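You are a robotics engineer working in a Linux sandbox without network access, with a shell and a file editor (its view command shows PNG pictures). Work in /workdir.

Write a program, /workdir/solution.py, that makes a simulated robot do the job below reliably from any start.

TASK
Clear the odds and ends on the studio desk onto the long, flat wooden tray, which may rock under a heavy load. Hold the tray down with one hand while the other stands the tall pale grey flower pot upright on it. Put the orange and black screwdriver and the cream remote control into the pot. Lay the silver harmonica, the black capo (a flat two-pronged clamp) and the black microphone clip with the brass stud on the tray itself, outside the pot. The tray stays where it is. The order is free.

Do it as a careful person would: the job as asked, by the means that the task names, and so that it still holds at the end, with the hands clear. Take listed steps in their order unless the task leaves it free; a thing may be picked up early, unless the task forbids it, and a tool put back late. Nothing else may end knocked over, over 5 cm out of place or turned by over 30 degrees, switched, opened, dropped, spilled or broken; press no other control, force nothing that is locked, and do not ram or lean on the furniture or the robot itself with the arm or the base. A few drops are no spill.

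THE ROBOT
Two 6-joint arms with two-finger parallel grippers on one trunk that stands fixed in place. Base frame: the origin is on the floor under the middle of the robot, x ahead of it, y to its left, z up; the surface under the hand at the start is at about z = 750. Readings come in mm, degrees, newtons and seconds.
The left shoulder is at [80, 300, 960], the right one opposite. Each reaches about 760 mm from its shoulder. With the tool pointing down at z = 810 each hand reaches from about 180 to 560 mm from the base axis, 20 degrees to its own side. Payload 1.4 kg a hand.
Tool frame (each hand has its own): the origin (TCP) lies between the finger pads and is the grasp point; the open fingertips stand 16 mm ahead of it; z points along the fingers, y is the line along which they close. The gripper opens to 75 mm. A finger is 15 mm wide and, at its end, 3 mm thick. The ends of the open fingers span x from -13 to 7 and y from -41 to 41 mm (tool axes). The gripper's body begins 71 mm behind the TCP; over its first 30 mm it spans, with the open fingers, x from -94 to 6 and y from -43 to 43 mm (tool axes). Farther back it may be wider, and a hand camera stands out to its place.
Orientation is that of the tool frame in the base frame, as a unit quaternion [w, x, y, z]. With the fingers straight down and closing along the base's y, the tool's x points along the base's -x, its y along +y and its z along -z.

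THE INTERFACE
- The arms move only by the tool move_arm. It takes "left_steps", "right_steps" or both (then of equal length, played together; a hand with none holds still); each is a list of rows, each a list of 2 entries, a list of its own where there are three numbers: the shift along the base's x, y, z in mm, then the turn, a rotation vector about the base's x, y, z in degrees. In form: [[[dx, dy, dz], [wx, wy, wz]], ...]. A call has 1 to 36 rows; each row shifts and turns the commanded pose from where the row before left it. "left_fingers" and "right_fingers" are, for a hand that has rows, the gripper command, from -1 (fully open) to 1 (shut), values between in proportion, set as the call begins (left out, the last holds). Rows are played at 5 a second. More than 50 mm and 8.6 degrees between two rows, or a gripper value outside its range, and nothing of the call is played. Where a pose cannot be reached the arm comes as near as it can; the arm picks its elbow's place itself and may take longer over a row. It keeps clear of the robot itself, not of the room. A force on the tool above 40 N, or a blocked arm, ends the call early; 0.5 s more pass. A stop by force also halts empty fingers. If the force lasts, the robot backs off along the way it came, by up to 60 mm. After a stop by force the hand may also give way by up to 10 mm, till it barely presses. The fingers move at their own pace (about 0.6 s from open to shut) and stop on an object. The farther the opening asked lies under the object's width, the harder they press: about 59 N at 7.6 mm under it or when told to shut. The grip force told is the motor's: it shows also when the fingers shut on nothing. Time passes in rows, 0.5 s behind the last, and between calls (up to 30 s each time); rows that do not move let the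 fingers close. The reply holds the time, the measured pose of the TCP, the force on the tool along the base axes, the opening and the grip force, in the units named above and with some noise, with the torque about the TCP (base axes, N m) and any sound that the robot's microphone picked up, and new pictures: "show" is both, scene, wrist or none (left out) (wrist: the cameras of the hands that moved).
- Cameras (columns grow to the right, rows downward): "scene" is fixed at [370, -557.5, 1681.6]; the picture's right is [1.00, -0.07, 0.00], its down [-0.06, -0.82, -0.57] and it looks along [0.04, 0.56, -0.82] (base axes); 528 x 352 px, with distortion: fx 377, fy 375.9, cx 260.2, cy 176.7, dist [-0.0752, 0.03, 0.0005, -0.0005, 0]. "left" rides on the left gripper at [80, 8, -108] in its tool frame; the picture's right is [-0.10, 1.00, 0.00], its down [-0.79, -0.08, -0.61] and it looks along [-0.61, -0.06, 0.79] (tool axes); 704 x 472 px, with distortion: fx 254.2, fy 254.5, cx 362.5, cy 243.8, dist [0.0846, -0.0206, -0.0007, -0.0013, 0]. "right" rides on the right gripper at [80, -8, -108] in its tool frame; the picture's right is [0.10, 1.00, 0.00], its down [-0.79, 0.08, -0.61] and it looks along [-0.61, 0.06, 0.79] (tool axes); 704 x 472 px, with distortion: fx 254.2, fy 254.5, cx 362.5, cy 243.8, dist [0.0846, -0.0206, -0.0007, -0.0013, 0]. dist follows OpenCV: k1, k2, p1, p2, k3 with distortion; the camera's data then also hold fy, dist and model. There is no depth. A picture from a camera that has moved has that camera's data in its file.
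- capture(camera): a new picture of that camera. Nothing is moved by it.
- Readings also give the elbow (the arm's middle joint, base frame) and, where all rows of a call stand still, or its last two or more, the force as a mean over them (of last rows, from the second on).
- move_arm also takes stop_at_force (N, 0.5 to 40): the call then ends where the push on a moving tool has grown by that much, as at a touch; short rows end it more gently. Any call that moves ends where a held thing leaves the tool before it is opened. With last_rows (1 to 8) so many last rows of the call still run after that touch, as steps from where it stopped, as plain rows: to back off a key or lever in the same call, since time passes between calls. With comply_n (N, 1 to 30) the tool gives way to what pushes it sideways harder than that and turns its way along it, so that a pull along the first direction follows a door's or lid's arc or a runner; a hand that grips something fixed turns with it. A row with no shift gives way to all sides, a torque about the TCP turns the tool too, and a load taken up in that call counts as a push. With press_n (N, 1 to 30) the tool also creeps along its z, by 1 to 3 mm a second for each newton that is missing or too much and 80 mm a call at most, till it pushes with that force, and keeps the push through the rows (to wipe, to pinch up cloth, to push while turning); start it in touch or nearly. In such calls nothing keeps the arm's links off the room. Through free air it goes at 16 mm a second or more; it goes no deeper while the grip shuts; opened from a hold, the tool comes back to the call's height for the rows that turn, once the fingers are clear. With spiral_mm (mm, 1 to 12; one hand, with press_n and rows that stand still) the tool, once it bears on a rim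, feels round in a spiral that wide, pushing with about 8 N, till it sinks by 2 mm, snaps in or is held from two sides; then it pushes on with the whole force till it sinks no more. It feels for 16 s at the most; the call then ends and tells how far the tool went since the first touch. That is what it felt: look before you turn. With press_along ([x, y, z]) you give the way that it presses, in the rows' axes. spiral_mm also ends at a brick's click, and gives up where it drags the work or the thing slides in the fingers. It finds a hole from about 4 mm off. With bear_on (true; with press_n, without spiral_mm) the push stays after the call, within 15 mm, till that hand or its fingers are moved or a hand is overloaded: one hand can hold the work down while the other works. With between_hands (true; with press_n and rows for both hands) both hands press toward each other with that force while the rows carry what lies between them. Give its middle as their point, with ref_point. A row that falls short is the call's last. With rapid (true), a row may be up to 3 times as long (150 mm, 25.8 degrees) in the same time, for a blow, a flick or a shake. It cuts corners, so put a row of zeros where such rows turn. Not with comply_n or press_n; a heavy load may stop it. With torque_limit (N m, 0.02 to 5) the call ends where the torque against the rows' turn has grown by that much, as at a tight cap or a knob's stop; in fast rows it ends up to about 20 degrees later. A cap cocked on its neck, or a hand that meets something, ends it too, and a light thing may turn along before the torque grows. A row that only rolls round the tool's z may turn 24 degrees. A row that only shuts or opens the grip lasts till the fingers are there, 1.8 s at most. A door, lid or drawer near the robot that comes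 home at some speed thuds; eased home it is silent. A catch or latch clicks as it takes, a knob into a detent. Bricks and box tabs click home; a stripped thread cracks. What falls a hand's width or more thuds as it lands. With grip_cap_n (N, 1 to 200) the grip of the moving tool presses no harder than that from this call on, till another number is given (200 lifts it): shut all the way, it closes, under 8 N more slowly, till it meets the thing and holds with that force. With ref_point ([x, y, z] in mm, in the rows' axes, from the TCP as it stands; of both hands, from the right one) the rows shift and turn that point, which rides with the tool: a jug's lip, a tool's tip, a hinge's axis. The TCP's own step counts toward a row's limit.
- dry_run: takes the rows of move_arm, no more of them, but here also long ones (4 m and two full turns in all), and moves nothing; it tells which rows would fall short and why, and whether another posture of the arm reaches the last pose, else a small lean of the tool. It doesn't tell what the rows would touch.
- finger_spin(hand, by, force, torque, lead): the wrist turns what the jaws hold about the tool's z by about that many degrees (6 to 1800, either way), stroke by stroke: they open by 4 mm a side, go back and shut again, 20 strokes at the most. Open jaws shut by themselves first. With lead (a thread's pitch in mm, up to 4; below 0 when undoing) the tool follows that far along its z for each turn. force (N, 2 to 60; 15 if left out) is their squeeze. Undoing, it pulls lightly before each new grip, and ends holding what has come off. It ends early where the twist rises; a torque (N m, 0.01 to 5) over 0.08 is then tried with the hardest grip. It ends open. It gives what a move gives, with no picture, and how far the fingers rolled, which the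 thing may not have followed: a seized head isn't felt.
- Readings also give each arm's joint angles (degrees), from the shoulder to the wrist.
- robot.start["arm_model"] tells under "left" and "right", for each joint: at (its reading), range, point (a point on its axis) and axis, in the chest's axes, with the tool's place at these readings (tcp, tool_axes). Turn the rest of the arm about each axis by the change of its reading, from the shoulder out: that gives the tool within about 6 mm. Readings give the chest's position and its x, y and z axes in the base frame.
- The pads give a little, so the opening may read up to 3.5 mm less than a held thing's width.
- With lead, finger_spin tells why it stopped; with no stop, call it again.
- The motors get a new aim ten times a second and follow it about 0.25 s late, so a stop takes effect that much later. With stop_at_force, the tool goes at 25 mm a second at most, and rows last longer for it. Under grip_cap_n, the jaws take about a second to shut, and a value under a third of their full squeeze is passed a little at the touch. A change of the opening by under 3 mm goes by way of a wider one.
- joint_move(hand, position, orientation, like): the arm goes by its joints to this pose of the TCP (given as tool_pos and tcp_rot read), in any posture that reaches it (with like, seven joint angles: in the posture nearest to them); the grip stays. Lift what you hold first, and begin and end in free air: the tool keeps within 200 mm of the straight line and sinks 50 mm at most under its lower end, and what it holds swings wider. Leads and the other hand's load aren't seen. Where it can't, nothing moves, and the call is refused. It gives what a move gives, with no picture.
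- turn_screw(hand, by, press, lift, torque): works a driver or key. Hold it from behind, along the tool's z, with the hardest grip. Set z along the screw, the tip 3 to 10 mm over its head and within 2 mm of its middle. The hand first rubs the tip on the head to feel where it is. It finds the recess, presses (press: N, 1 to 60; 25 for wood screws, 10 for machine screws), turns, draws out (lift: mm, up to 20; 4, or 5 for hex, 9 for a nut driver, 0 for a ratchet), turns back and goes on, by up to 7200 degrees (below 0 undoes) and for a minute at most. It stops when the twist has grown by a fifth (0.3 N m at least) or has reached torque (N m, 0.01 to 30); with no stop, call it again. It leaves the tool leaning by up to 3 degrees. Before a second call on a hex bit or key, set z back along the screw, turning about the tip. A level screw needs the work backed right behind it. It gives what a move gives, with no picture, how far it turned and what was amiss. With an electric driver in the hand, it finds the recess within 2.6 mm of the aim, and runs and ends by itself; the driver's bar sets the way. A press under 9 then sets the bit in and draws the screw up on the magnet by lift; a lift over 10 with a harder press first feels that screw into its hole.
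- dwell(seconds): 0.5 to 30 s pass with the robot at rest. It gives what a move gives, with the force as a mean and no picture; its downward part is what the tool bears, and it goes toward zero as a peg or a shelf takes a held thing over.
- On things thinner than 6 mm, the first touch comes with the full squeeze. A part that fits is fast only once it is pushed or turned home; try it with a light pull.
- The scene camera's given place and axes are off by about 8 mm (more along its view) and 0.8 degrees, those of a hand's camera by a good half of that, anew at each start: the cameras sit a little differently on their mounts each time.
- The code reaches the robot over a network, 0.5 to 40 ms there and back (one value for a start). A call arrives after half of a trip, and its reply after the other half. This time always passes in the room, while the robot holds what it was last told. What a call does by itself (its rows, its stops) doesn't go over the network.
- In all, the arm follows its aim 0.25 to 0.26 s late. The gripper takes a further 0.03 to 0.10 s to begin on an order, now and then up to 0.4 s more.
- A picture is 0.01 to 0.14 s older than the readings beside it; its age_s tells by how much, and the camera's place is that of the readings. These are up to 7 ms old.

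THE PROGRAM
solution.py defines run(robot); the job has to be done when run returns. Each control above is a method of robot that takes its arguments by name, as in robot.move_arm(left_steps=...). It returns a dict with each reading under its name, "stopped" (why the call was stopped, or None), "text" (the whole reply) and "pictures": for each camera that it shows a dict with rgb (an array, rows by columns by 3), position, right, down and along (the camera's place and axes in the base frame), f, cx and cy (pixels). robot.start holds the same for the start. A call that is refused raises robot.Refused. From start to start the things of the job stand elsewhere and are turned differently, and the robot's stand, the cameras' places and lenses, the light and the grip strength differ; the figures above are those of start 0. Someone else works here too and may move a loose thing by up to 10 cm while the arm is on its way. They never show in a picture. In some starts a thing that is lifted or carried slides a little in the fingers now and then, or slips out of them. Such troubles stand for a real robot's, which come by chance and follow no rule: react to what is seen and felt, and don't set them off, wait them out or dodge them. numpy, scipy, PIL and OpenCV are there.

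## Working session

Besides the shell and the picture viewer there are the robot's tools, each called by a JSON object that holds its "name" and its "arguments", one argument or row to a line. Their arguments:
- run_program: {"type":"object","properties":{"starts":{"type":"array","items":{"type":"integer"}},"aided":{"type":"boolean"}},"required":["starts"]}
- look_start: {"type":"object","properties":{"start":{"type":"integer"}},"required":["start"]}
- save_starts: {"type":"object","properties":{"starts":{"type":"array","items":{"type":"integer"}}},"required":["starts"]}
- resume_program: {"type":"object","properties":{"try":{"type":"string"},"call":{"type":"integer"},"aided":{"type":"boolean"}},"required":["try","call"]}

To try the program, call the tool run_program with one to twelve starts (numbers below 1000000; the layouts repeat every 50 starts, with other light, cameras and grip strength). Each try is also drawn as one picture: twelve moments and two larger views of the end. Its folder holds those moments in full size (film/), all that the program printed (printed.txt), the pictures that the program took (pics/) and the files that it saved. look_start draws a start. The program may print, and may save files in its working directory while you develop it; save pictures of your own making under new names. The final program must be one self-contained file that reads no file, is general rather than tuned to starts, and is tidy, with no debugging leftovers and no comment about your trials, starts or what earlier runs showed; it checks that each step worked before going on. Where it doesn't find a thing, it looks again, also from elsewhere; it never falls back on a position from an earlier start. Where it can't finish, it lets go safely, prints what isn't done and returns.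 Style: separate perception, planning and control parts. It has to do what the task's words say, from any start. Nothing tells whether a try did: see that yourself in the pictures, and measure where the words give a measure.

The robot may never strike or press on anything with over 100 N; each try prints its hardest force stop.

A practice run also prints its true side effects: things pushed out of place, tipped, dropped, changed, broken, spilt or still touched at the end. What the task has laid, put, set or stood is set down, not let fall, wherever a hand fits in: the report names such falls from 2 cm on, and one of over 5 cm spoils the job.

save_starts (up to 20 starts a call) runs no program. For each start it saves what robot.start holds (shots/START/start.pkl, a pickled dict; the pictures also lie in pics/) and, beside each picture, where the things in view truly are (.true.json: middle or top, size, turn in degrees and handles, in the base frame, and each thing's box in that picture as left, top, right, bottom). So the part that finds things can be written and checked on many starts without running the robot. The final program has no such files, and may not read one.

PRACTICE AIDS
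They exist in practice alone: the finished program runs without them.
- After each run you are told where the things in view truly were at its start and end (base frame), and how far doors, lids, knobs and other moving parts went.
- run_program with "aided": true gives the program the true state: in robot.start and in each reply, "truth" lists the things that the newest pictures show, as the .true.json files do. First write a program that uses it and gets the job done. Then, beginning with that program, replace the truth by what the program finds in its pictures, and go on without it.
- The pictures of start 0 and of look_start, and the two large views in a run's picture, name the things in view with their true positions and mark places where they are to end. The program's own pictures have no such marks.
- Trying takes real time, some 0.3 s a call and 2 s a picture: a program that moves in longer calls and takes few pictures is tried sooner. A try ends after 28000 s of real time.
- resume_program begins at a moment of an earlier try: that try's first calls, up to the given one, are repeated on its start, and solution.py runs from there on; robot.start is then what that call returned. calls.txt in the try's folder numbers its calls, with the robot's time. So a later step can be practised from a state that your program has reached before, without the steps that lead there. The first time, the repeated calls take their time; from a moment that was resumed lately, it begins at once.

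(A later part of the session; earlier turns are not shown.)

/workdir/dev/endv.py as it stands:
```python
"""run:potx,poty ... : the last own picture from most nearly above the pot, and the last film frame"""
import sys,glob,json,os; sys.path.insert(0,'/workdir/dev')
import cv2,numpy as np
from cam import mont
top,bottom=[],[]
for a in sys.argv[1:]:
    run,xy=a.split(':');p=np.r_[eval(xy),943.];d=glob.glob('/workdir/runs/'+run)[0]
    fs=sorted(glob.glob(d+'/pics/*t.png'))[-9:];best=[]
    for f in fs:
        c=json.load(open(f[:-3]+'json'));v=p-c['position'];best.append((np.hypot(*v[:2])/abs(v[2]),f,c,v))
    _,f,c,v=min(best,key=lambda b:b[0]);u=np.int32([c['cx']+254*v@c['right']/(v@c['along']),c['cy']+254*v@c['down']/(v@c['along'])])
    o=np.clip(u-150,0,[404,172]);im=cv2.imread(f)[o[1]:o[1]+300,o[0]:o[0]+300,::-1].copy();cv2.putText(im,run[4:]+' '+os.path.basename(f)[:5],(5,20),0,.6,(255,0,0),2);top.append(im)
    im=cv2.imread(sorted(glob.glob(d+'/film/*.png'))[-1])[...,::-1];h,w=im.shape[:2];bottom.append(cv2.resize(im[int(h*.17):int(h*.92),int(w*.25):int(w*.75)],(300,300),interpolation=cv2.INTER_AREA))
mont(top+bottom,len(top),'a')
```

{"name": "run_program", "arguments": {
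  "starts": [47,48,49,194]
}}

```text
start 47: the program ran to its end; ended at 372 s after 147 calls; force stops 0; side effects: none; picture: runs/042_start47/film.png
truly, at the start (base frame, mm): capo middle [524.0, -48.0, 756.0], turned -90.0 degrees; keyboard tray middle [400.0, -10.0, 757.0], turned -90.0 degrees; flower pot middle [570.0, -170.0, 843.0], turned -90.0 degrees; cross screwdriver middle [530.0, 100.0, 765.0], turned -90.0 degrees; remote control middle [335.0, -315.0, 755.0], turned 0.0 degrees; harmonica middle [335.0, 269.0, 760.0], turned -90.0 degrees; microphone clip middle [530.0, 262.0, 765.0], turned 146.0 degrees; stop key middle [421.0, -323.0, 779.0], slid to -0.0 (shut 0.0, open 3.0); play key middle [421.0, -351.0, 779.0], slid to -0.0 (shut 0.0, open 3.0); fourth a sharp mini keyboard key middle [398.0, 347.0, 773.0], turned to -0.0 degrees (shut 0.0, open 3.0); fifth c mini keyboard key middle [381.0, 320.0, 767.0], turned to -0.0 degrees (shut 0.0, open 3.0); fourth b mini keyboard key middle [379.0, 338.0, 767.0], turned to -0.0 degrees (shut 0.0, open 3.0); fourth g sharp mini keyboard key middle [399.0, 365.0, 773.0], turned to -0.0 degrees (shut 0.0, open 3.0); solo key middle [472.0, -323.0, 779.0], slid to -0.0 (shut 0.0, open 3.0); fourth a mini keyboard key middle [376.0, 357.0, 767.0], turned to -0.0 degrees (shut 0.0, open 3.0); record key middle [421.0, -379.0, 779.0], slid to -0.0 (shut 0.0, open 3.0)
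truly, at the end (base frame, mm): capo middle [404.0, -166.0, 764.0], turned -89.0 degrees; keyboard tray middle [400.0, -10.0, 757.0], turned -90.0 degrees; flower pot middle [417.0, -40.0, 851.0], turned -86.0 degrees; cross screwdriver middle [417.0, -39.0, 861.0], turned 173.0 degrees; harmonica middle [410.0, 112.0, 768.0], turned -1.0 degrees; microphone clip middle [398.0, 169.0, 773.0], turned 176.0 degrees; fifth c mini keyboard key middle [382.0, 320.0, 767.0], turned to -0.0 degrees (shut 0.0, open 3.0); fourth b mini keyboard key middle [380.0, 337.0, 767.0], turned to -0.0 degrees (shut 0.0, open 3.0); fourth a mini keyboard key middle [377.0, 356.0, 767.0], turned to -0.0 degrees (shut 0.0, open 3.0); fourth a sharp mini keyboard key middle [400.0, 347.0, 773.0], turned to -0.0 degrees (shut 0.0, open 3.0); fourth g mini keyboard key middle [378.0, 374.0, 767.0], turned to -0.0 degrees (shut 0.0, open 3.0); stop key middle [421.0, -323.0, 779.0], slid to -0.0 (shut 0.0, open 3.0); fourth g sharp mini keyboard key middle [400.0, 365.0, 773.0], turned to -0.0 degrees (shut 0.0, open 3.0); play key middle [421.0, -351.0, 779.0], slid to -0.0 (shut 0.0, open 3.0); fourth f sharp mini keyboard key middle [401.0, 383.0, 773.0], turned to -0.0 degrees (shut 0.0, open 3.0); fourth f mini keyboard key middle [382.0, 393.0, 767.0], turned to -0.0 degrees (shut 0.0, open 3.0)
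truly, parts that move: stop key slides from 0 (shut) to 3 (open) mm: -0 at the start, -0 to -0 on the way, -0 at the end; play key slides from 0 (shut) to 3 (open) mm: -0 at the start, -0 to -0 on the way, -0 at the end; fourth a sharp mini keyboard key turns from 0 (shut) to 3 (open) degrees: -0 at the start, -0 to -0 on the way, -0 at the end; fifth c mini keyboard key turns from 0 (shut) to 3 (open) degrees: -0 at the start, -0 to -0 on the way, -0 at the end; fourth b mini keyboard key turns from 0 (shut) to 3 (open) degrees: -0 at the start, -0 to -0 on the way, -0 at the end; fourth g sharp mini keyboard key turns from 0 (shut) to 3 (open) degrees: -0 at the start, -0 to -0 on the way, -0 at the end; solo key slides from 0 (shut) to 3 (open) mm: -0 at the start, -0 to -0 on the way, -0 at the end; fourth a mini keyboard key turns from 0 (shut) to 3 (open) degrees: -0 at the start, -0 to -0 on the way, -0 at the end
Everything is on the tray.

start 48: the program ran to its end; ended at 423 s after 166 calls; force stops 0; side effects: none; picture: runs/042_start48/film.png
truly, at the start (base frame, mm): capo middle [624.0, -48.0, 756.0], turned -90.0 degrees; keyboard tray middle [500.0, -10.0, 757.0], turned -90.0 degrees; flower pot middle [670.0, -170.0, 843.0], turned -90.0 degrees; cross screwdriver middle [630.0, 100.0, 765.0], turned -90.0 degrees; remote control middle [453.0, -404.0, 755.0], turned -1.0 degrees; harmonica middle [435.0, 269.0, 760.0], turned -90.0 degrees; microphone clip middle [676.0, 223.0, 765.0], turned -113.0 degrees; fifth c mini keyboard key middle [481.0, 320.0, 767.0], turned to -0.0 degrees (shut 0.0, open 3.0); fourth b mini keyboard key middle [479.0, 338.0, 767.0], turned to -0.0 degrees (shut 0.0, open 3.0); fourth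 a mini keyboard key middle [476.0, 357.0, 767.0], turned to -0.0 degrees (shut 0.0, open 3.0); fourth a sharp mini keyboard key middle [498.0, 347.0, 773.0], turned to -0.0 degrees (shut 0.0, open 3.0); fourth g mini keyboard key middle [476.0, 375.0, 767.0], turned to -0.0 degrees (shut 0.0, open 3.0); fourth g sharp mini keyboard key middle [499.0, 365.0, 773.0], turned to -0.0 degrees (shut 0.0, open 3.0); stop key middle [521.0, -323.0, 779.0], slid to -0.0 (shut 0.0, open 3.0); play key middle [521.0, -351.0, 779.0], slid to -0.0 (shut 0.0, open 3.0); fourth f mini keyboard key middle [481.0, 394.0, 767.0], turned to -0.0 degrees (shut 0.0, open 3.0)
truly, at the end (base frame, mm): capo middle [502.0, -171.0, 764.0], turned -89.0 degrees; keyboard tray middle [501.0, -10.0, 757.0], turned -90.0 degrees; flower pot middle [515.0, -49.0, 851.0], turned -75.0 degrees; cross screwdriver middle [540.0, -58.0, 864.0], turned 146.0 degrees; harmonica middle [511.0, 109.0, 768.0], turned -1.0 degrees; microphone clip middle [491.0, 168.0, 773.0], turned -99.0 degrees; fifth c mini keyboard key middle [482.0, 320.0, 767.0], turned to -0.0 degrees (shut 0.0, open 3.0); fourth b mini keyboard key middle [480.0, 337.0, 767.0], turned to -0.0 degrees (shut 0.0, open 3.0); fourth a mini keyboard key middle [477.0, 357.0, 767.0], turned to -0.0 degrees (shut 0.0, open 3.0); fourth g mini keyboard key middle [477.0, 375.0, 767.0], turned to -0.0 degrees (shut 0.0, open 3.0); fourth a sharp mini keyboard key middle [499.0, 347.0, 773.0], turned to -0.0 degrees (shut 0.0, open 3.0); fourth f mini keyboard key middle [481.0, 393.0, 767.0], turned to -0.0 degrees (shut 0.0, open 3.0); fourth g sharp mini keyboard key middle [500.0, 365.0, 773.0], turned to -0.0 degrees (shut 0.0,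 open 3.0); second b piano key middle [364.0, 296.0, 669.0], turned to -0.0 degrees (shut 0.0, open 4.0); third c piano key middle [364.0, 275.0, 669.0], turned to -0.0 degrees (shut 0.0, open 4.0); second a piano key middle [356.0, 321.0, 668.0], turned to -0.0 degrees (shut 0.0, open 4.0)
truly, parts that move: fifth c mini keyboard key turns from 0 (shut) to 3 (open) degrees: -0 at the start, -0 to -0 on the way, -0 at the end; fourth b mini keyboard key turns from 0 (shut) to 3 (open) degrees: -0 at the start, -0 to -0 on the way, -0 at the end; fourth a mini keyboard key turns from 0 (shut) to 3 (open) degrees: -0 at the start, -0 to -0 on the way, -0 at the end; fourth a sharp mini keyboard key turns from 0 (shut) to 3 (open) degrees: -0 at the start, -0 to -0 on the way, -0 at the end; fourth g mini keyboard key turns from 0 (shut) to 3 (open) degrees: -0 at the start, -0 to -0 on the way, -0 at the end; fourth g sharp mini keyboard key turns from 0 (shut) to 3 (open) degrees: -0 at the start, -0 to -0 on the way, -0 at the end; stop key slides from 0 (shut) to 3 (open) mm: -0 at the start, -0 to -0 on the way, -0 at the end; play key slides from 0 (shut) to 3 (open) mm: -0 at the start, -0 to -0 on the way, -0 at the end
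Trouble: a move was stopped in row 8 (right hand): the held thing left the tool.
Everything is on the tray.

start 49: the program ran to its end; ended at 377 s after 147 calls; force stops 0; side effects: none; picture: runs/042_start49/film.png
truly, at the start (base frame, mm): capo middle [624.0, -48.0, 756.0], turned -90.0 degrees; keyboard tray middle [500.0, -10.0, 757.0], turned -90.0 degrees; flower pot middle [670.0, -170.0, 843.0], turned -90.0 degrees; cross screwdriver middle [619.0, 132.0, 765.0], turned -90.0 degrees; remote control middle [439.0, -330.0, 755.0], turned 164.0 degrees; harmonica middle [435.0, 269.0, 760.0], turned -90.0 degrees; microphone clip middle [536.0, 257.0, 765.0], turned -75.0 degrees; fifth c mini keyboard key middle [481.0, 320.0, 767.0], turned to -0.0 degrees (shut 0.0, open 3.0); fourth b mini keyboard key middle [479.0, 338.0, 767.0], turned to -0.0 degrees (shut 0.0, open 3.0); fourth a mini keyboard key middle [476.0, 357.0, 767.0], turned to -0.0 degrees (shut 0.0, open 3.0); fourth a sharp mini keyboard key middle [498.0, 347.0, 773.0], turned to -0.0 degrees (shut 0.0, open 3.0); fourth g mini keyboard key middle [476.0, 375.0, 767.0], turned to -0.0 degrees (shut 0.0, open 3.0); stop key middle [521.0, -323.0, 779.0], slid to -0.0 (shut 0.0, open 3.0); fourth g sharp mini keyboard key middle [499.0, 365.0, 773.0], turned to -0.0 degrees (shut 0.0, open 3.0); play key middle [521.0, -351.0, 779.0], slid to -0.0 (shut 0.0, open 3.0); fourth f mini keyboard key middle [481.0, 394.0, 767.0], turned to -0.0 degrees (shut 0.0, open 3.0)
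truly, at the end (base frame, mm): capo middle [499.0, -169.0, 764.0], turned -90.0 degrees; keyboard tray middle [501.0, -10.0, 757.0], turned -90.0 degrees; flower pot middle [514.0, -51.0, 851.0], turned -74.0 degrees; cross screwdriver middle [542.0, -61.0, 865.0], turned 163.0 degrees; harmonica middle [510.0, 168.0, 768.0], turned 0.0 degrees; microphone clip middle [496.0, 99.0, 773.0], turned -90.0 degrees; fifth c mini keyboard key middle [481.0, 320.0, 767.0], turned to -0.0 degrees (shut 0.0, open 3.0); fourth b mini keyboard key middle [479.0, 338.0, 767.0], turned to -0.0 degrees (shut 0.0, open 3.0); fourth a mini keyboard key middle [476.0, 357.0, 767.0], turned to -0.0 degrees (shut 0.0, open 3.0); fourth g mini keyboard key middle [476.0, 375.0, 767.0], turned to -0.0 degrees (shut 0.0, open 3.0); fourth a sharp mini keyboard key middle [498.0, 347.0, 773.0], turned to -0.0 degrees (shut 0.0, open 3.0); fourth f mini keyboard key middle [481.0, 394.0, 767.0], turned to -0.0 degrees (shut 0.0, open 3.0); fourth g sharp mini keyboard key middle [499.0, 365.0, 773.0], turned to -0.0 degrees (shut 0.0, open 3.0); sixth f piano key middle [364.0, -290.0, 669.0], turned to -0.0 degrees (shut 0.0, open 4.0); sixth g piano key middle [356.0, -315.0, 668.0], turned to -0.0 degrees (shut 0.0, open 4.0); sixth e piano key middle [364.0, -269.0, 669.0], turned to -0.0 degrees (shut 0.0, open 4.0)
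truly, parts that move: fifth c mini keyboard key turns from 0 (shut) to 3 (open) degrees: -0 at the start, -0 to -0 on the way, -0 at the end; fourth b mini keyboard key turns from 0 (shut) to 3 (open) degrees: -0 at the start, -0 to -0 on the way, -0 at the end; fourth a mini keyboard key turns from 0 (shut) to 3 (open) degrees: -0 at the start, -0 to -0 on the way, -0 at the end; fourth a sharp mini keyboard key turns from 0 (shut) to 3 (open) degrees: -0 at the start, -0 to -0 on the way, -0 at the end; fourth g mini keyboard key turns from 0 (shut) to 3 (open) degrees: -0 at the start, -0 to -0 on the way, -0 at the end; stop key slides from 0 (shut) to 3 (open) mm: -0 at the start, -0 to -0 on the way, -0 at the end; fourth g sharp mini keyboard key turns from 0 (shut) to 3 (open) degrees: -0 at the start, -0 to -0 on the way, -0 at the end; play key slides from 0 (shut) to 3 (open) mm: -0 at the start, -0 to -0 on the way, -0 at the end
Everything is on the tray.

start 194: the program ran to its end; ended at 404 s after 154 calls; force stops 0; side effects: none; picture: runs/042_start194/film.png
truly, at the start (base frame, mm): capo middle [574.0, 2.0, 756.0], turned -90.0 degrees; keyboard tray middle [450.0, 40.0, 757.0], turned -90.0 degrees; flower pot middle [620.0, -120.0, 843.0], turned -90.0 degrees; cross screwdriver middle [580.0, 150.0, 765.0], turned -90.0 degrees; remote control middle [391.0, -312.0, 755.0], turned -13.0 degrees; harmonica middle [408.0, 313.0, 760.0], turned 3.0 degrees; microphone clip middle [622.0, 293.0, 773.0], turned 65.0 degrees; play key middle [471.0, -301.0, 779.0], slid to -0.0 (shut 0.0, open 3.0); record key middle [471.0, -329.0, 779.0], slid to -0.0 (shut 0.0, open 3.0); stop key middle [471.0, -273.0, 779.0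], slid to -0.0 (shut 0.0, open 3.0); fifth c mini keyboard key middle [431.0, 370.0, 767.0], turned to -0.0 degrees (shut 0.0, open 3.0); fourth b mini keyboard key middle [429.0, 388.0, 767.0], turned to -0.0 degrees (shut 0.0, open 3.0); fourth a sharp mini keyboard key middle [448.0, 397.0, 773.0], turned to -0.0 degrees (shut 0.0, open 3.0); arm key middle [522.0, -301.0, 779.0], slid to -0.0 (shut 0.0, open 3.0); fourth a mini keyboard key middle [426.0, 407.0, 767.0], turned to -0.0 degrees (shut 0.0, open 3.0); rewind key middle [522.0, -329.0, 779.0], slid to -0.0 (shut 0.0, open 3.0)
truly, at the end (base frame, mm): capo middle [467.0, -111.0, 764.0], turned -104.0 degrees; keyboard tray middle [450.0, 40.0, 757.0], turned -90.0 degrees; flower pot middle [463.0, -4.0, 851.0], turned -81.0 degrees; cross screwdriver middle [491.0, -1.0, 864.0], turned -178.0 degrees; harmonica middle [461.0, 158.0, 768.0], turned 3.0 degrees; microphone clip middle [456.0, 218.0, 773.0], turned 94.0 degrees; fifth c mini keyboard key middle [431.0, 370.0, 767.0], turned to -0.0 degrees (shut 0.0, open 3.0); fourth b mini keyboard key middle [429.0, 388.0, 767.0], turned to -0.0 degrees (shut 0.0, open 3.0); play key middle [471.0, -301.0, 779.0], slid to -0.0 (shut 0.0, open 3.0); stop key middle [471.0, -273.0, 779.0], slid to -0.0 (shut 0.0, open 3.0); record key middle [471.0, -329.0, 779.0], slid to -0.0 (shut 0.0, open 3.0); fourth a mini keyboard key middle [426.0, 407.0, 767.0], turned to -0.0 degrees (shut 0.0, open 3.0); fourth a sharp mini keyboard key middle [448.0, 397.0, 773.0], turned to -0.0 degrees (shut 0.0, open 3.0); boom microphone middle [410.0, -472.0, 1113.0], turned to -0.0 degrees (shut -15.0, open 30.0); fourth g mini keyboard key middle [426.0, 425.0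, 767.0], turned to -0.0 degrees (shut 0.0, open 3.0); fourth g sharp mini keyboard key middle [449.0, 415.0, 773.0], turned to -0.0 degrees (shut 0.0, open 3.0)
truly, parts that move: play key slides from 0 (shut) to 3 (open) mm: -0 at the start, -0 to -0 on the way, -0 at the end; record key slides from 0 (shut) to 3 (open) mm: -0 at the start, -0 to -0 on the way, -0 at the end; stop key slides from 0 (shut) to 3 (open) mm: -0 at the start, -0 to -0 on the way, -0 at the end; fifth c mini keyboard key turns from 0 (shut) to 3 (open) degrees: -0 at the start, -0 to -0 on the way, -0 at the end; fourth b mini keyboard key turns from 0 (shut) to 3 (open) degrees: -0 at the start, -0 to -0 on the way, -0 at the end; fourth a sharp mini keyboard key turns from 0 (shut) to 3 (open) degrees: -0 at the start, -0 to -0 on the way, -0 at the end; arm key slides from 0 (shut) to 3 (open) mm: -0 at the start, -0 to -0 on the way, -0 at the end; fourth a mini keyboard key turns from 0 (shut) to 3 (open) degrees: -0 at the start, -0 to -0 on the way, -0 at the end
Everything is on the tray.
```

```bash
cd /workdir && python dev/endv.py 042_start47:417,-40 042_start48:515,-49 042_start49:514,-51 042_start194:463,-4; cd dev; cat > t8.py <<'E'
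import glob,pickle,numpy as np
for d in sorted(glob.glob('/workdir/runs/03[2-8]*')):
    L=pickle.load(open(d+'/log.pkl','rb'))['log'];last=None;out=[]
    for n,r in enumerate(L):
        for t in r.get('truth',[]):
            if t['name']=='fourth a mini keyboard key':
                c=np.round(t['centre'][:2]).astype(int).tolist()
                if c!=last: out.append((n,round(r['time_s']),c,np.round(r['left_tool_pos']).astype(int).tolist()))
                last=c
    if len(out)>1: print(d[14:],out[0][2],out[1:])
    del L
E
python t8.py
```

```text
032_start39 [476, 407] [(15, 66, [477, 407], [433, 318, 767])]
033_start64 [426, 307] [(15, 65, [427, 307], [387, 213, 766])]
035_start67 [376, 357] [(15, 65, [377, 357], [336, 285, 772])]
036_start117 [376, 357] [(145, 311, [379, 357], [369, 258, 768]), (159, 337, [380, 357], [373, 245, 767])]
038_start75 [376, 307] [(77, 178, [377, 307], [332, 217, 768])]
```

View /workdir/pics/a.png

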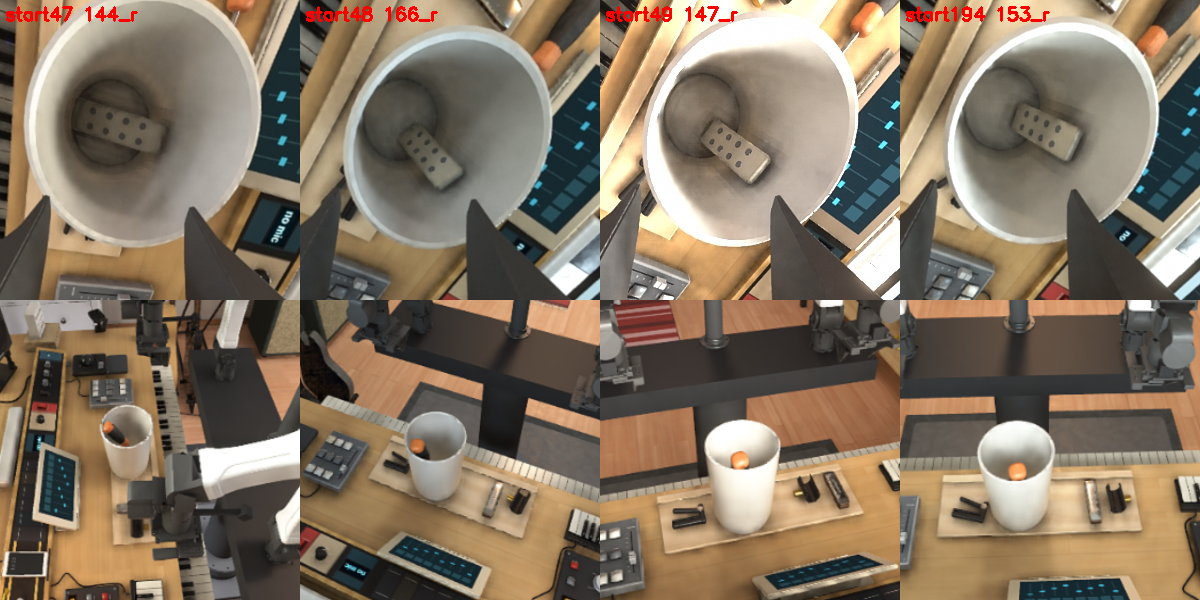

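{"name": "run_program", "arguments": {
  "starts": [276,328,430]
}}

```text
start 276: the program ran to its end; ended at 396 s after 155 calls; force stops 0; side effects: none; picture: runs/043_start276/film.png
truly, at the start (base frame, mm): capo middle [574.0, -48.0, 756.0], turned -90.0 degrees; keyboard tray middle [450.0, -10.0, 757.0], turned -90.0 degrees; flower pot middle [614.0, -174.0, 843.0], turned 179.0 degrees; cross screwdriver middle [580.0, 100.0, 765.0], turned -90.0 degrees; remote control middle [385.0, -315.0, 755.0], turned 0.0 degrees; harmonica middle [403.0, 269.0, 760.0], turned -171.0 degrees; microphone clip middle [500.0, 252.0, 765.0], turned -90.0 degrees; fifth c mini keyboard key middle [431.0, 320.0, 767.0], turned to -0.0 degrees (shut 0.0, open 3.0); stop key middle [471.0, -323.0, 779.0], slid to -0.0 (shut 0.0, open 3.0); fourth b mini keyboard key middle [429.0, 338.0, 767.0], turned to -0.0 degrees (shut 0.0, open 3.0); fourth a sharp mini keyboard key middle [448.0, 347.0, 773.0], turned to -0.0 degrees (shut 0.0, open 3.0); play key middle [471.0, -351.0, 779.0], slid to -0.0 (shut 0.0, open 3.0); fourth a mini keyboard key middle [426.0, 357.0, 767.0], turned to -0.0 degrees (shut 0.0, open 3.0); fourth g sharp mini keyboard key middle [449.0, 365.0, 773.0], turned to -0.0 degrees (shut 0.0, open 3.0); fourth g mini keyboard key middle [426.0, 375.0, 767.0], turned to -0.0 degrees (shut 0.0, open 3.0); record key middle [471.0, -379.0, 779.0], slid to -0.0 (shut 0.0, open 3.0)
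truly, at the end (base frame, mm): capo middle [449.0, -170.0, 764.0], turned -90.0 degrees; keyboard tray middle [451.0, -10.0, 757.0], turned -90.0 degrees; flower pot middle [467.0, -50.0, 851.0], turned -175.0 degrees; cross screwdriver middle [467.0, -53.0, 861.0], turned 179.0 degrees; harmonica middle [457.0, 169.0, 768.0], turned 174.0 degrees; microphone clip middle [451.0, 103.0, 773.0], turned -92.0 degrees; fifth c mini keyboard key middle [431.0, 320.0, 767.0], turned to -0.0 degrees (shut 0.0, open 3.0); fourth b mini keyboard key middle [429.0, 338.0, 767.0], turned to -0.0 degrees (shut 0.0, open 3.0); fourth a mini keyboard key middle [426.0, 357.0, 767.0], turned to -0.0 degrees (shut 0.0, open 3.0); fourth g mini keyboard key middle [426.0, 375.0, 767.0], turned to -0.0 degrees (shut 0.0, open 3.0); fourth a sharp mini keyboard key middle [448.0, 347.0, 773.0], turned to -0.0 degrees (shut 0.0, open 3.0); stop key middle [471.0, -323.0, 779.0], slid to -0.0 (shut 0.0, open 3.0); fourth g sharp mini keyboard key middle [449.0, 365.0, 773.0], turned to -0.0 degrees (shut 0.0, open 3.0); fourth f mini keyboard key middle [431.0, 394.0, 767.0], turned to -0.0 degrees (shut 0.0, open 3.0); play key middle [471.0, -351.0, 779.0], slid to -0.0 (shut 0.0, open 3.0); fourth f sharp mini keyboard key middle [450.0, 383.0, 773.0], turned to -0.0 degrees (shut 0.0, open 3.0)
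truly, parts that move: fifth c mini keyboard key turns from 0 (shut) to 3 (open) degrees: -0 at the start, -0 to -0 on the way, -0 at the end; stop key slides from 0 (shut) to 3 (open) mm: -0 at the start, -0 to -0 on the way, -0 at the end; fourth b mini keyboard key turns from 0 (shut) to 3 (open) degrees: -0 at the start, -0 to -0 on the way, -0 at the end; fourth a sharp mini keyboard key turns from 0 (shut) to 3 (open) degrees: -0 at the start, -0 to -0 on the way, -0 at the end; play key slides from 0 (shut) to 3 (open) mm: -0 at the start, -0 to -0 on the way, -0 at the end; fourth a mini keyboard key turns from 0 (shut) to 3 (open) degrees: -0 at the start, -0 to -0 on the way, -0 at the end; fourth g sharp mini keyboard key turns from 0 (shut) to 3 (open) degrees: -0 at the start, -0 to -0 on the way, -0 at the end; fourth g mini keyboard key turns from 0 (shut) to 3 (open) degrees: -0 at the start, -0 to -0 on the way, -0 at the end
Everything is on the tray.

start 328: the program ran to its end; ended at 397 s after 163 calls; force stops 0; side effects: none; picture: runs/043_start328/film.png
truly, at the start (base frame, mm): capo middle [574.0, -48.0, 756.0], turned -90.0 degrees; keyboard tray middle [450.0, -10.0, 757.0], turned -90.0 degrees; flower pot middle [620.0, -170.0, 843.0], turned -90.0 degrees; cross screwdriver middle [580.0, 100.0, 765.0], turned -90.0 degrees; remote control middle [385.0, -315.0, 755.0], turned 0.0 degrees; harmonica middle [362.0, 348.0, 760.0], turned 90.0 degrees; microphone clip middle [428.0, 257.0, 765.0], turned -89.0 degrees; fifth c mini keyboard key middle [431.0, 320.0, 767.0], turned to -0.0 degrees (shut 0.0, open 3.0); fourth b mini keyboard key middle [429.0, 338.0, 767.0], turned to -0.0 degrees (shut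 0.0, open 3.0); stop key middle [471.0, -323.0, 779.0], slid to -0.0 (shut 0.0, open 3.0); fourth a sharp mini keyboard key middle [448.0, 347.0, 773.0], turned to -0.0 degrees (shut 0.0, open 3.0); fourth a mini keyboard key middle [426.0, 357.0, 767.0], turned to -0.0 degrees (shut 0.0, open 3.0); play key middle [471.0, -351.0, 779.0], slid to -0.0 (shut 0.0, open 3.0); fourth g sharp mini keyboard key middle [449.0, 365.0, 773.0], turned to -0.0 degrees (shut 0.0, open 3.0); fourth g mini keyboard key middle [426.0, 375.0, 767.0], turned to -0.0 degrees (shut 0.0, open 3.0); fourth f sharp mini keyboard key middle [450.0, 383.0, 773.0], turned to -0.0 degrees (shut 0.0, open 3.0)
truly, at the end (base frame, mm): capo middle [448.0, -172.0, 764.0], turned -90.0 degrees; keyboard tray middle [450.0, -10.0, 757.0], turned -90.0 degrees; flower pot middle [462.0, -45.0, 851.0], turned -90.0 degrees; cross screwdriver middle [462.0, -42.0, 862.0], turned -176.0 degrees; harmonica middle [456.0, 170.0, 768.0], turned 1.0 degrees; microphone clip middle [451.0, 99.0, 773.0], turned -90.0 degrees; fifth c mini keyboard key middle [431.0, 320.0, 767.0], turned to -0.0 degrees (shut 0.0, open 3.0); fourth b mini keyboard key middle [429.0, 338.0, 767.0], turned to -0.0 degrees (shut 0.0, open 3.0); fourth a mini keyboard key middle [426.0, 357.0, 767.0], turned to -0.0 degrees (shut 0.0, open 3.0); fourth g mini keyboard key middle [426.0, 375.0, 767.0], turned to -0.0 degrees (shut 0.0, open 3.0); fourth a sharp mini keyboard key middle [448.0, 347.0, 773.0], turned to -0.0 degrees (shut 0.0, open 3.0); stop key middle [471.0, -323.0, 779.0], slid to -0.0 (shut 0.0, open 3.0); fourth g sharp mini keyboard key middle [449.0, 365.0, 773.0], turned to -0.0 degrees (shut 0.0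, open 3.0); fourth f mini keyboard key middle [431.0, 394.0, 767.0], turned to -0.0 degrees (shut 0.0, open 3.0); play key middle [471.0, -351.0, 779.0], slid to -0.0 (shut 0.0, open 3.0); fourth f sharp mini keyboard key middle [450.0, 383.0, 773.0], turned to -0.0 degrees (shut 0.0, open 3.0)
truly, parts that move: fifth c mini keyboard key turns from 0 (shut) to 3 (open) degrees: -0 at the start, -0 to -0 on the way, -0 at the end; fourth b mini keyboard key turns from 0 (shut) to 3 (open) degrees: -0 at the start, -0 to -0 on the way, -0 at the end; stop key slides from 0 (shut) to 3 (open) mm: -0 at the start, -0 to -0 on the way, -0 at the end; fourth a sharp mini keyboard key turns from 0 (shut) to 3 (open) degrees: -0 at the start, -0 to -0 on the way, -0 at the end; fourth a mini keyboard key turns from 0 (shut) to 3 (open) degrees: -0 at the start, -0 to -0 on the way, -0 at the end; play key slides from 0 (shut) to 3 (open) mm: -0 at the start, -0 to -0 on the way, -0 at the end; fourth g sharp mini keyboard key turns from 0 (shut) to 3 (open) degrees: -0 at the start, -0 to -0 on the way, -0 at the end; fourth g mini keyboard key turns from 0 (shut) to 3 (open) degrees: -0 at the start, -0 to -0 on the way, -0 at the end
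Trouble: a move was stopped in row 2 (left hand): the held thing left the tool.
Everything is on the tray.

start 430: the program ran to its end; ended at 372 s after 151 calls; force stops 0; side effects: none; picture: runs/043_start430/film.png
truly, at the start (base frame, mm): capo middle [574.0, -48.0, 756.0], turned -90.0 degrees; keyboard tray middle [450.0, -10.0, 757.0], turned -90.0 degrees; flower pot middle [620.0, -170.0, 843.0], turned -90.0 degrees; cross screwdriver middle [580.0, 100.0, 765.0], turned -90.0 degrees; remote control middle [382.0, -299.0, 755.0], turned -175.0 degrees; harmonica middle [385.0, 269.0, 760.0], turned -90.0 degrees; microphone clip middle [500.0, 252.0, 765.0], turned -90.0 degrees; fifth c mini keyboard key middle [431.0, 320.0, 767.0], turned to -0.0 degrees (shut 0.0, open 3.0); fourth b mini keyboard key middle [429.0, 338.0, 767.0], turned to -0.0 degrees (shut 0.0, open 3.0); stop key middle [471.0, -323.0, 779.0], slid to -0.0 (shut 0.0, open 3.0); fourth a sharp mini keyboard key middle [448.0, 347.0, 773.0], turned to -0.0 degrees (shut 0.0, open 3.0); fourth a mini keyboard key middle [426.0, 357.0, 767.0], turned to -0.0 degrees (shut 0.0, open 3.0); play key middle [471.0, -351.0, 779.0], slid to -0.0 (shut 0.0, open 3.0); fourth g sharp mini keyboard key middle [449.0, 365.0, 773.0], turned to -0.0 degrees (shut 0.0, open 3.0); fourth g mini keyboard key middle [426.0, 375.0, 767.0], turned to -0.0 degrees (shut 0.0, open 3.0); record key middle [471.0, -379.0, 779.0], slid to -0.0 (shut 0.0, open 3.0)
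truly, at the end (base frame, mm): capo middle [447.0, -168.0, 764.0], turned -90.0 degrees; keyboard tray middle [450.0, -10.0, 757.0], turned -90.0 degrees; flower pot middle [463.0, -51.0, 851.0], turned -83.0 degrees; cross screwdriver middle [463.0, -49.0, 863.0], turned 172.0 degrees; harmonica middle [459.0, 169.0, 768.0], turned 0.0 degrees; microphone clip middle [447.0, 101.0, 773.0], turned -91.0 degrees; fifth c mini keyboard key middle [432.0, 320.0, 767.0], turned to -0.0 degrees (shut 0.0, open 3.0); fourth b mini keyboard key middle [430.0, 337.0, 767.0], turned to -0.0 degrees (shut 0.0, open 3.0); fourth a mini keyboard key middle [427.0, 357.0, 767.0], turned to -0.0 degrees (shut 0.0, open 3.0); fourth g mini keyboard key middle [427.0, 375.0, 767.0], turned to -0.0 degrees (shut 0.0, open 3.0); fourth a sharp mini keyboard key middle [449.0, 347.0, 773.0], turned to -0.0 degrees (shut 0.0, open 3.0); fourth g sharp mini keyboard key middle [450.0, 365.0, 773.0], turned to -0.0 degrees (shut 0.0, open 3.0); fourth f mini keyboard key middle [431.0, 393.0, 767.0], turned to -0.0 degrees (shut 0.0, open 3.0); fourth f sharp mini keyboard key middle [450.0, 383.0, 773.0], turned to -0.0 degrees (shut 0.0, open 3.0); stop key middle [471.0, -323.0, 779.0], slid to -0.0 (shut 0.0, open 3.0); fourth e mini keyboard key middle [432.0, 409.0, 767.0], turned to -0.0 degrees (shut 0.0, open 3.0)
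truly, parts that move: fifth c mini keyboard key turns from 0 (shut) to 3 (open) degrees: -0 at the start, -0 to -0 on the way, -0 at the end; fourth b mini keyboard key turns from 0 (shut) to 3 (open) degrees: -0 at the start, -0 to -0 on the way, -0 at the end; stop key slides from 0 (shut) to 3 (open) mm: -0 at the start, -0 to -0 on the way, -0 at the end; fourth a sharp mini keyboard key turns from 0 (shut) to 3 (open) degrees: -0 at the start, -0 to -0 on the way, -0 at the end; fourth a mini keyboard key turns from 0 (shut) to 3 (open) degrees: -0 at the start, -0 to -0 on the way, -0 at the end; play key slides from 0 (shut) to 3 (open) mm: -0 at the start, -0 to -0 on the way, -0 at the end; fourth g sharp mini keyboard key turns from 0 (shut) to 3 (open) degrees: -0 at the start, -0 to -0 on the way, -0 at the end; fourth g mini keyboard key turns from 0 (shut) to 3 (open) degrees: -0 at the start, -0 to -0 on the way, -0 at the end
Everything is on the tray.
```

```bash
cd /workdir && md5sum solution.py && ls runs | tail -8 && cat dev/endv.py && python dev/endv.py 043_start276:467,-50 043_start328:462,-45 043_start430:463,-51
```

```text
bf011a415a7def32bad405bf7b039578  solution.py
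041_start94
042_start194
042_start47
042_start48
042_start49
043_start276
043_start328
043_start430
"""run:potx,poty ... : the last own picture from most nearly above the pot, and the last film frame"""
import sys,glob,json,os; sys.path.insert(0,'/workdir/dev')
import cv2,numpy as np
from cam import mont
top,bottom=[],[]
for a in sys.argv[1:]:
    run,xy=a.split(':');p=np.r_[eval(xy),943.];d=glob.glob('/workdir/runs/'+run)[0]
    fs=sorted(glob.glob(d+'/pics/*t.png'))[-9:];best=[]
    for f in fs:
        c=json.load(open(f[:-3]+'json'));v=p-c['position'];best.append((np.hypot(*v[:2])/abs(v[2]),f,c,v))
    _,f,c,v=min(best,key=lambda b:b[0]);u=np.int32([c['cx']+254*v@c['right']/(v@c['along']),c['cy']+254*v@c['down']/(v@c['along'])])
    o=np.clip(u-150,0,[404,172]);im=cv2.imread(f)[o[1]:o[1]+300,o[0]:o[0]+300,::-1].copy();cv2.putText(im,run[4:]+' '+os.path.basename(f)[:5],(5,20),0,.6,(255,0,0),2);top.append(im)
    im=cv2.imread(sorted(glob.glob(d+'/film/*.png'))[-1])[...,::-1];h,w=im.shape[:2];bottom.append(cv2.resize(im[int(h*.17):int(h*.92),int(w*.25):int(w*.75)],(300,300),interpolation=cv2.INTER_AREA))
mont(top+bottom,len(top),'a')
```

View /workdir/pics/a.png

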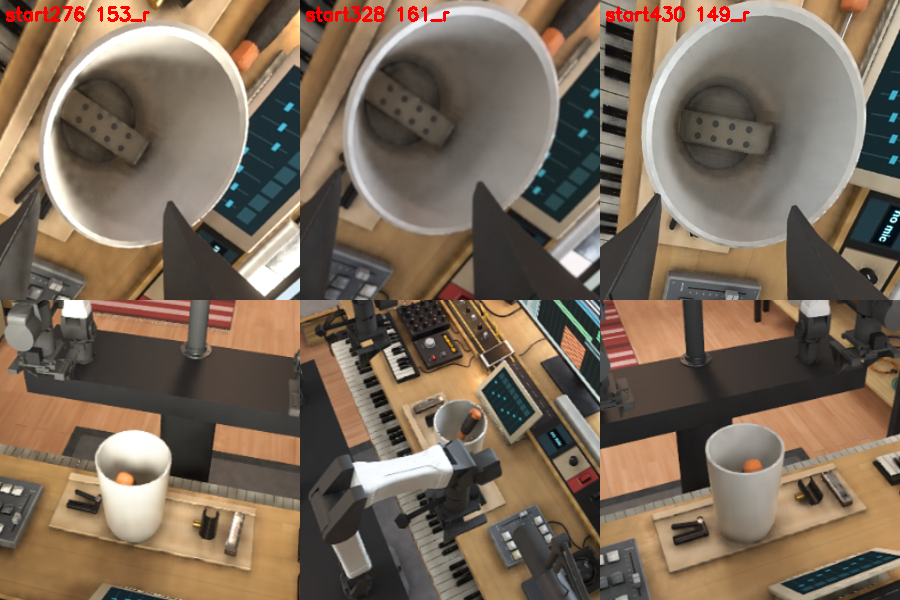

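```bash
cd /workdir && ls runs/043_start276 runs/043_start276/film && cat runs/043_start276/printed.txt && wc -l solution.py
```

```text
runs/043_start276:
calls.txt
film
film.png
pics
printed.txt
solution.py

runs/043_start276/film:
00_0s.png
01_19s.png
02_62s.png
03_87s.png
04_104s.png
05_125s.png
06_152s.png
07_183s.png
08_221s.png
09_282s.png
10_341s.png
11_396s.png
Everything is on the tray.
2181 solution.py
```

View /workdir/runs/043_start276/film.png

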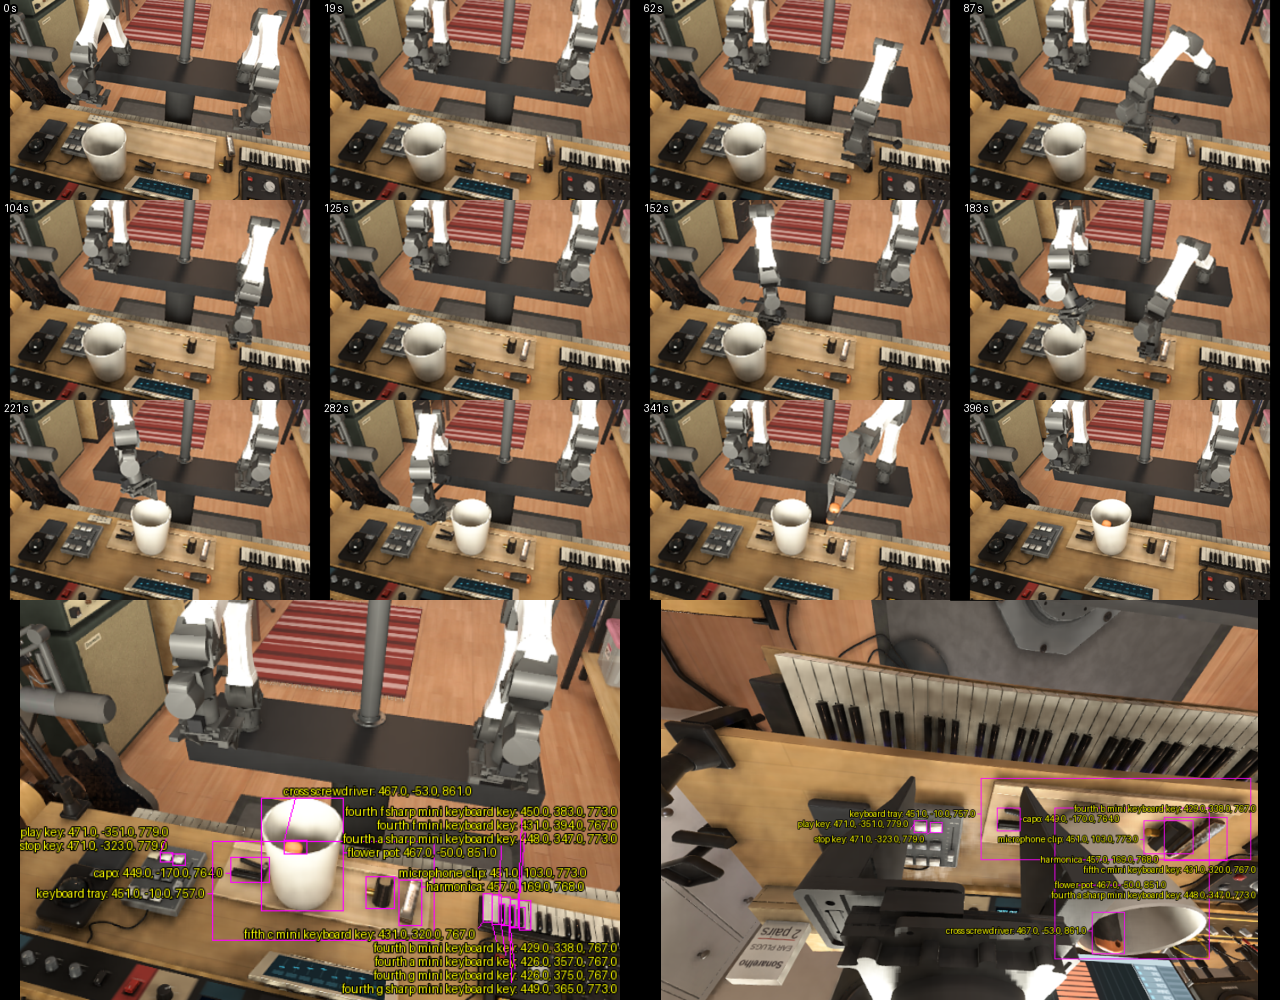

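```bash
cd /workdir && cut -c1-220 runs/043_start276/calls.txt | sed -n 1,110p
```

```text
1 1.6 s move_arm
2 4.4 s move_arm
3 7.0 s move_arm
4 10.1 s move_arm
5 13.3 s move_arm
6 15.9 s move_arm
7 18.7 s move_arm
8 50.2 s move_arm
9 56.8 s move_arm
10 58.0 s move_arm
11 60.9 s move_arm
12 62.2 s move_arm
13 63.4 s move_arm
14 64.9 s move_arm
15 66.0 s move_arm
16 67.8 s move_arm
17 69.7 s move_arm
18 72.2 s move_arm
19 73.8 s move_arm
20 75.6 s move_arm
21 76.5 s move_arm
22 77.5 s move_arm
23 79.2 s move_arm
24 80.9 s move_arm
25 82.1 s move_arm
26 83.3 s move_arm
27 87.0 s move_arm
28 92.8 s move_arm
29 94.0 s move_arm
30 96.7 s move_arm
31 98.3 s move_arm
32 99.5 s move_arm
33 100.8 s move_arm
34 102.5 s move_arm
35 104.5 s move_arm
36 106.3 s move_arm
37 107.9 s move_arm
38 109.6 s move_arm
39 110.5 s move_arm
40 111.5 s move_arm
41 113.2 s move_arm
42 114.9 s move_arm
43 116.1 s move_arm
44 117.3 s move_arm
45 121.5 s move_arm
46 123.3 s move_arm
47 125.4 s move_arm
48 130.6 s move_arm
49 131.8 s move_arm
50 135.0 s move_arm
51 136.6 s move_arm
52 137.8 s move_arm
53 139.1 s move_arm
54 141.2 s move_arm
55 143.2 s move_arm
56 146.1 s move_arm
57 147.6 s move_arm
58 149.4 s move_arm
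59 150.3 s move_arm
60 152.0 s move_arm
61 153.8 s move_arm
62 154.9 s move_arm
63 156.2 s move_arm
64 157.3 s move_arm
65 160.5 s move_arm
66 164.2 s move_arm
67 165.4 s move_arm
68 168.9 s move_arm
69 173.1 s move_arm
70 174.8 s move_arm
71 176.4 s move_arm
72 177.3 s move_arm
73 178.8 s move_arm
74 180.5 s move_arm
75 181.8 s move_arm
76 183.2 s move_arm
77 184.4 s move_arm
78 186.3 s move_arm
79 187.9 s move_arm
80 189.8 s move_arm
81 194.5 s move_arm
82 195.9 s move_arm
83 199.6 s move_arm
84 202.2 s move_arm
85 203.7 s move_arm
86 206.2 s move_arm
87 207.5 s move_arm
88 211.8 s move_arm
89 213.7 s move_arm
90 221.1 s move_arm
91 224.0 s move_arm
92 225.8 s move_arm
93 226.9 s move_arm
94 228.0 s move_arm
95 229.2 s move_arm
96 231.2 s move_arm
97 232.3 s move_arm
98 234.7 s move_arm
99 242.2 s move_arm
100 243.7 s move_arm
101 244.9 s move_arm
102 253.4 s move_arm
103 254.6 s move_arm
104 262.6 s move_arm
105 263.8 s move_arm
106 266.4 s move_arm
107 267.6 s move_arm
108 268.8 s move_arm
109 270.1 s move_arm
110 271.8 s move_arm
```

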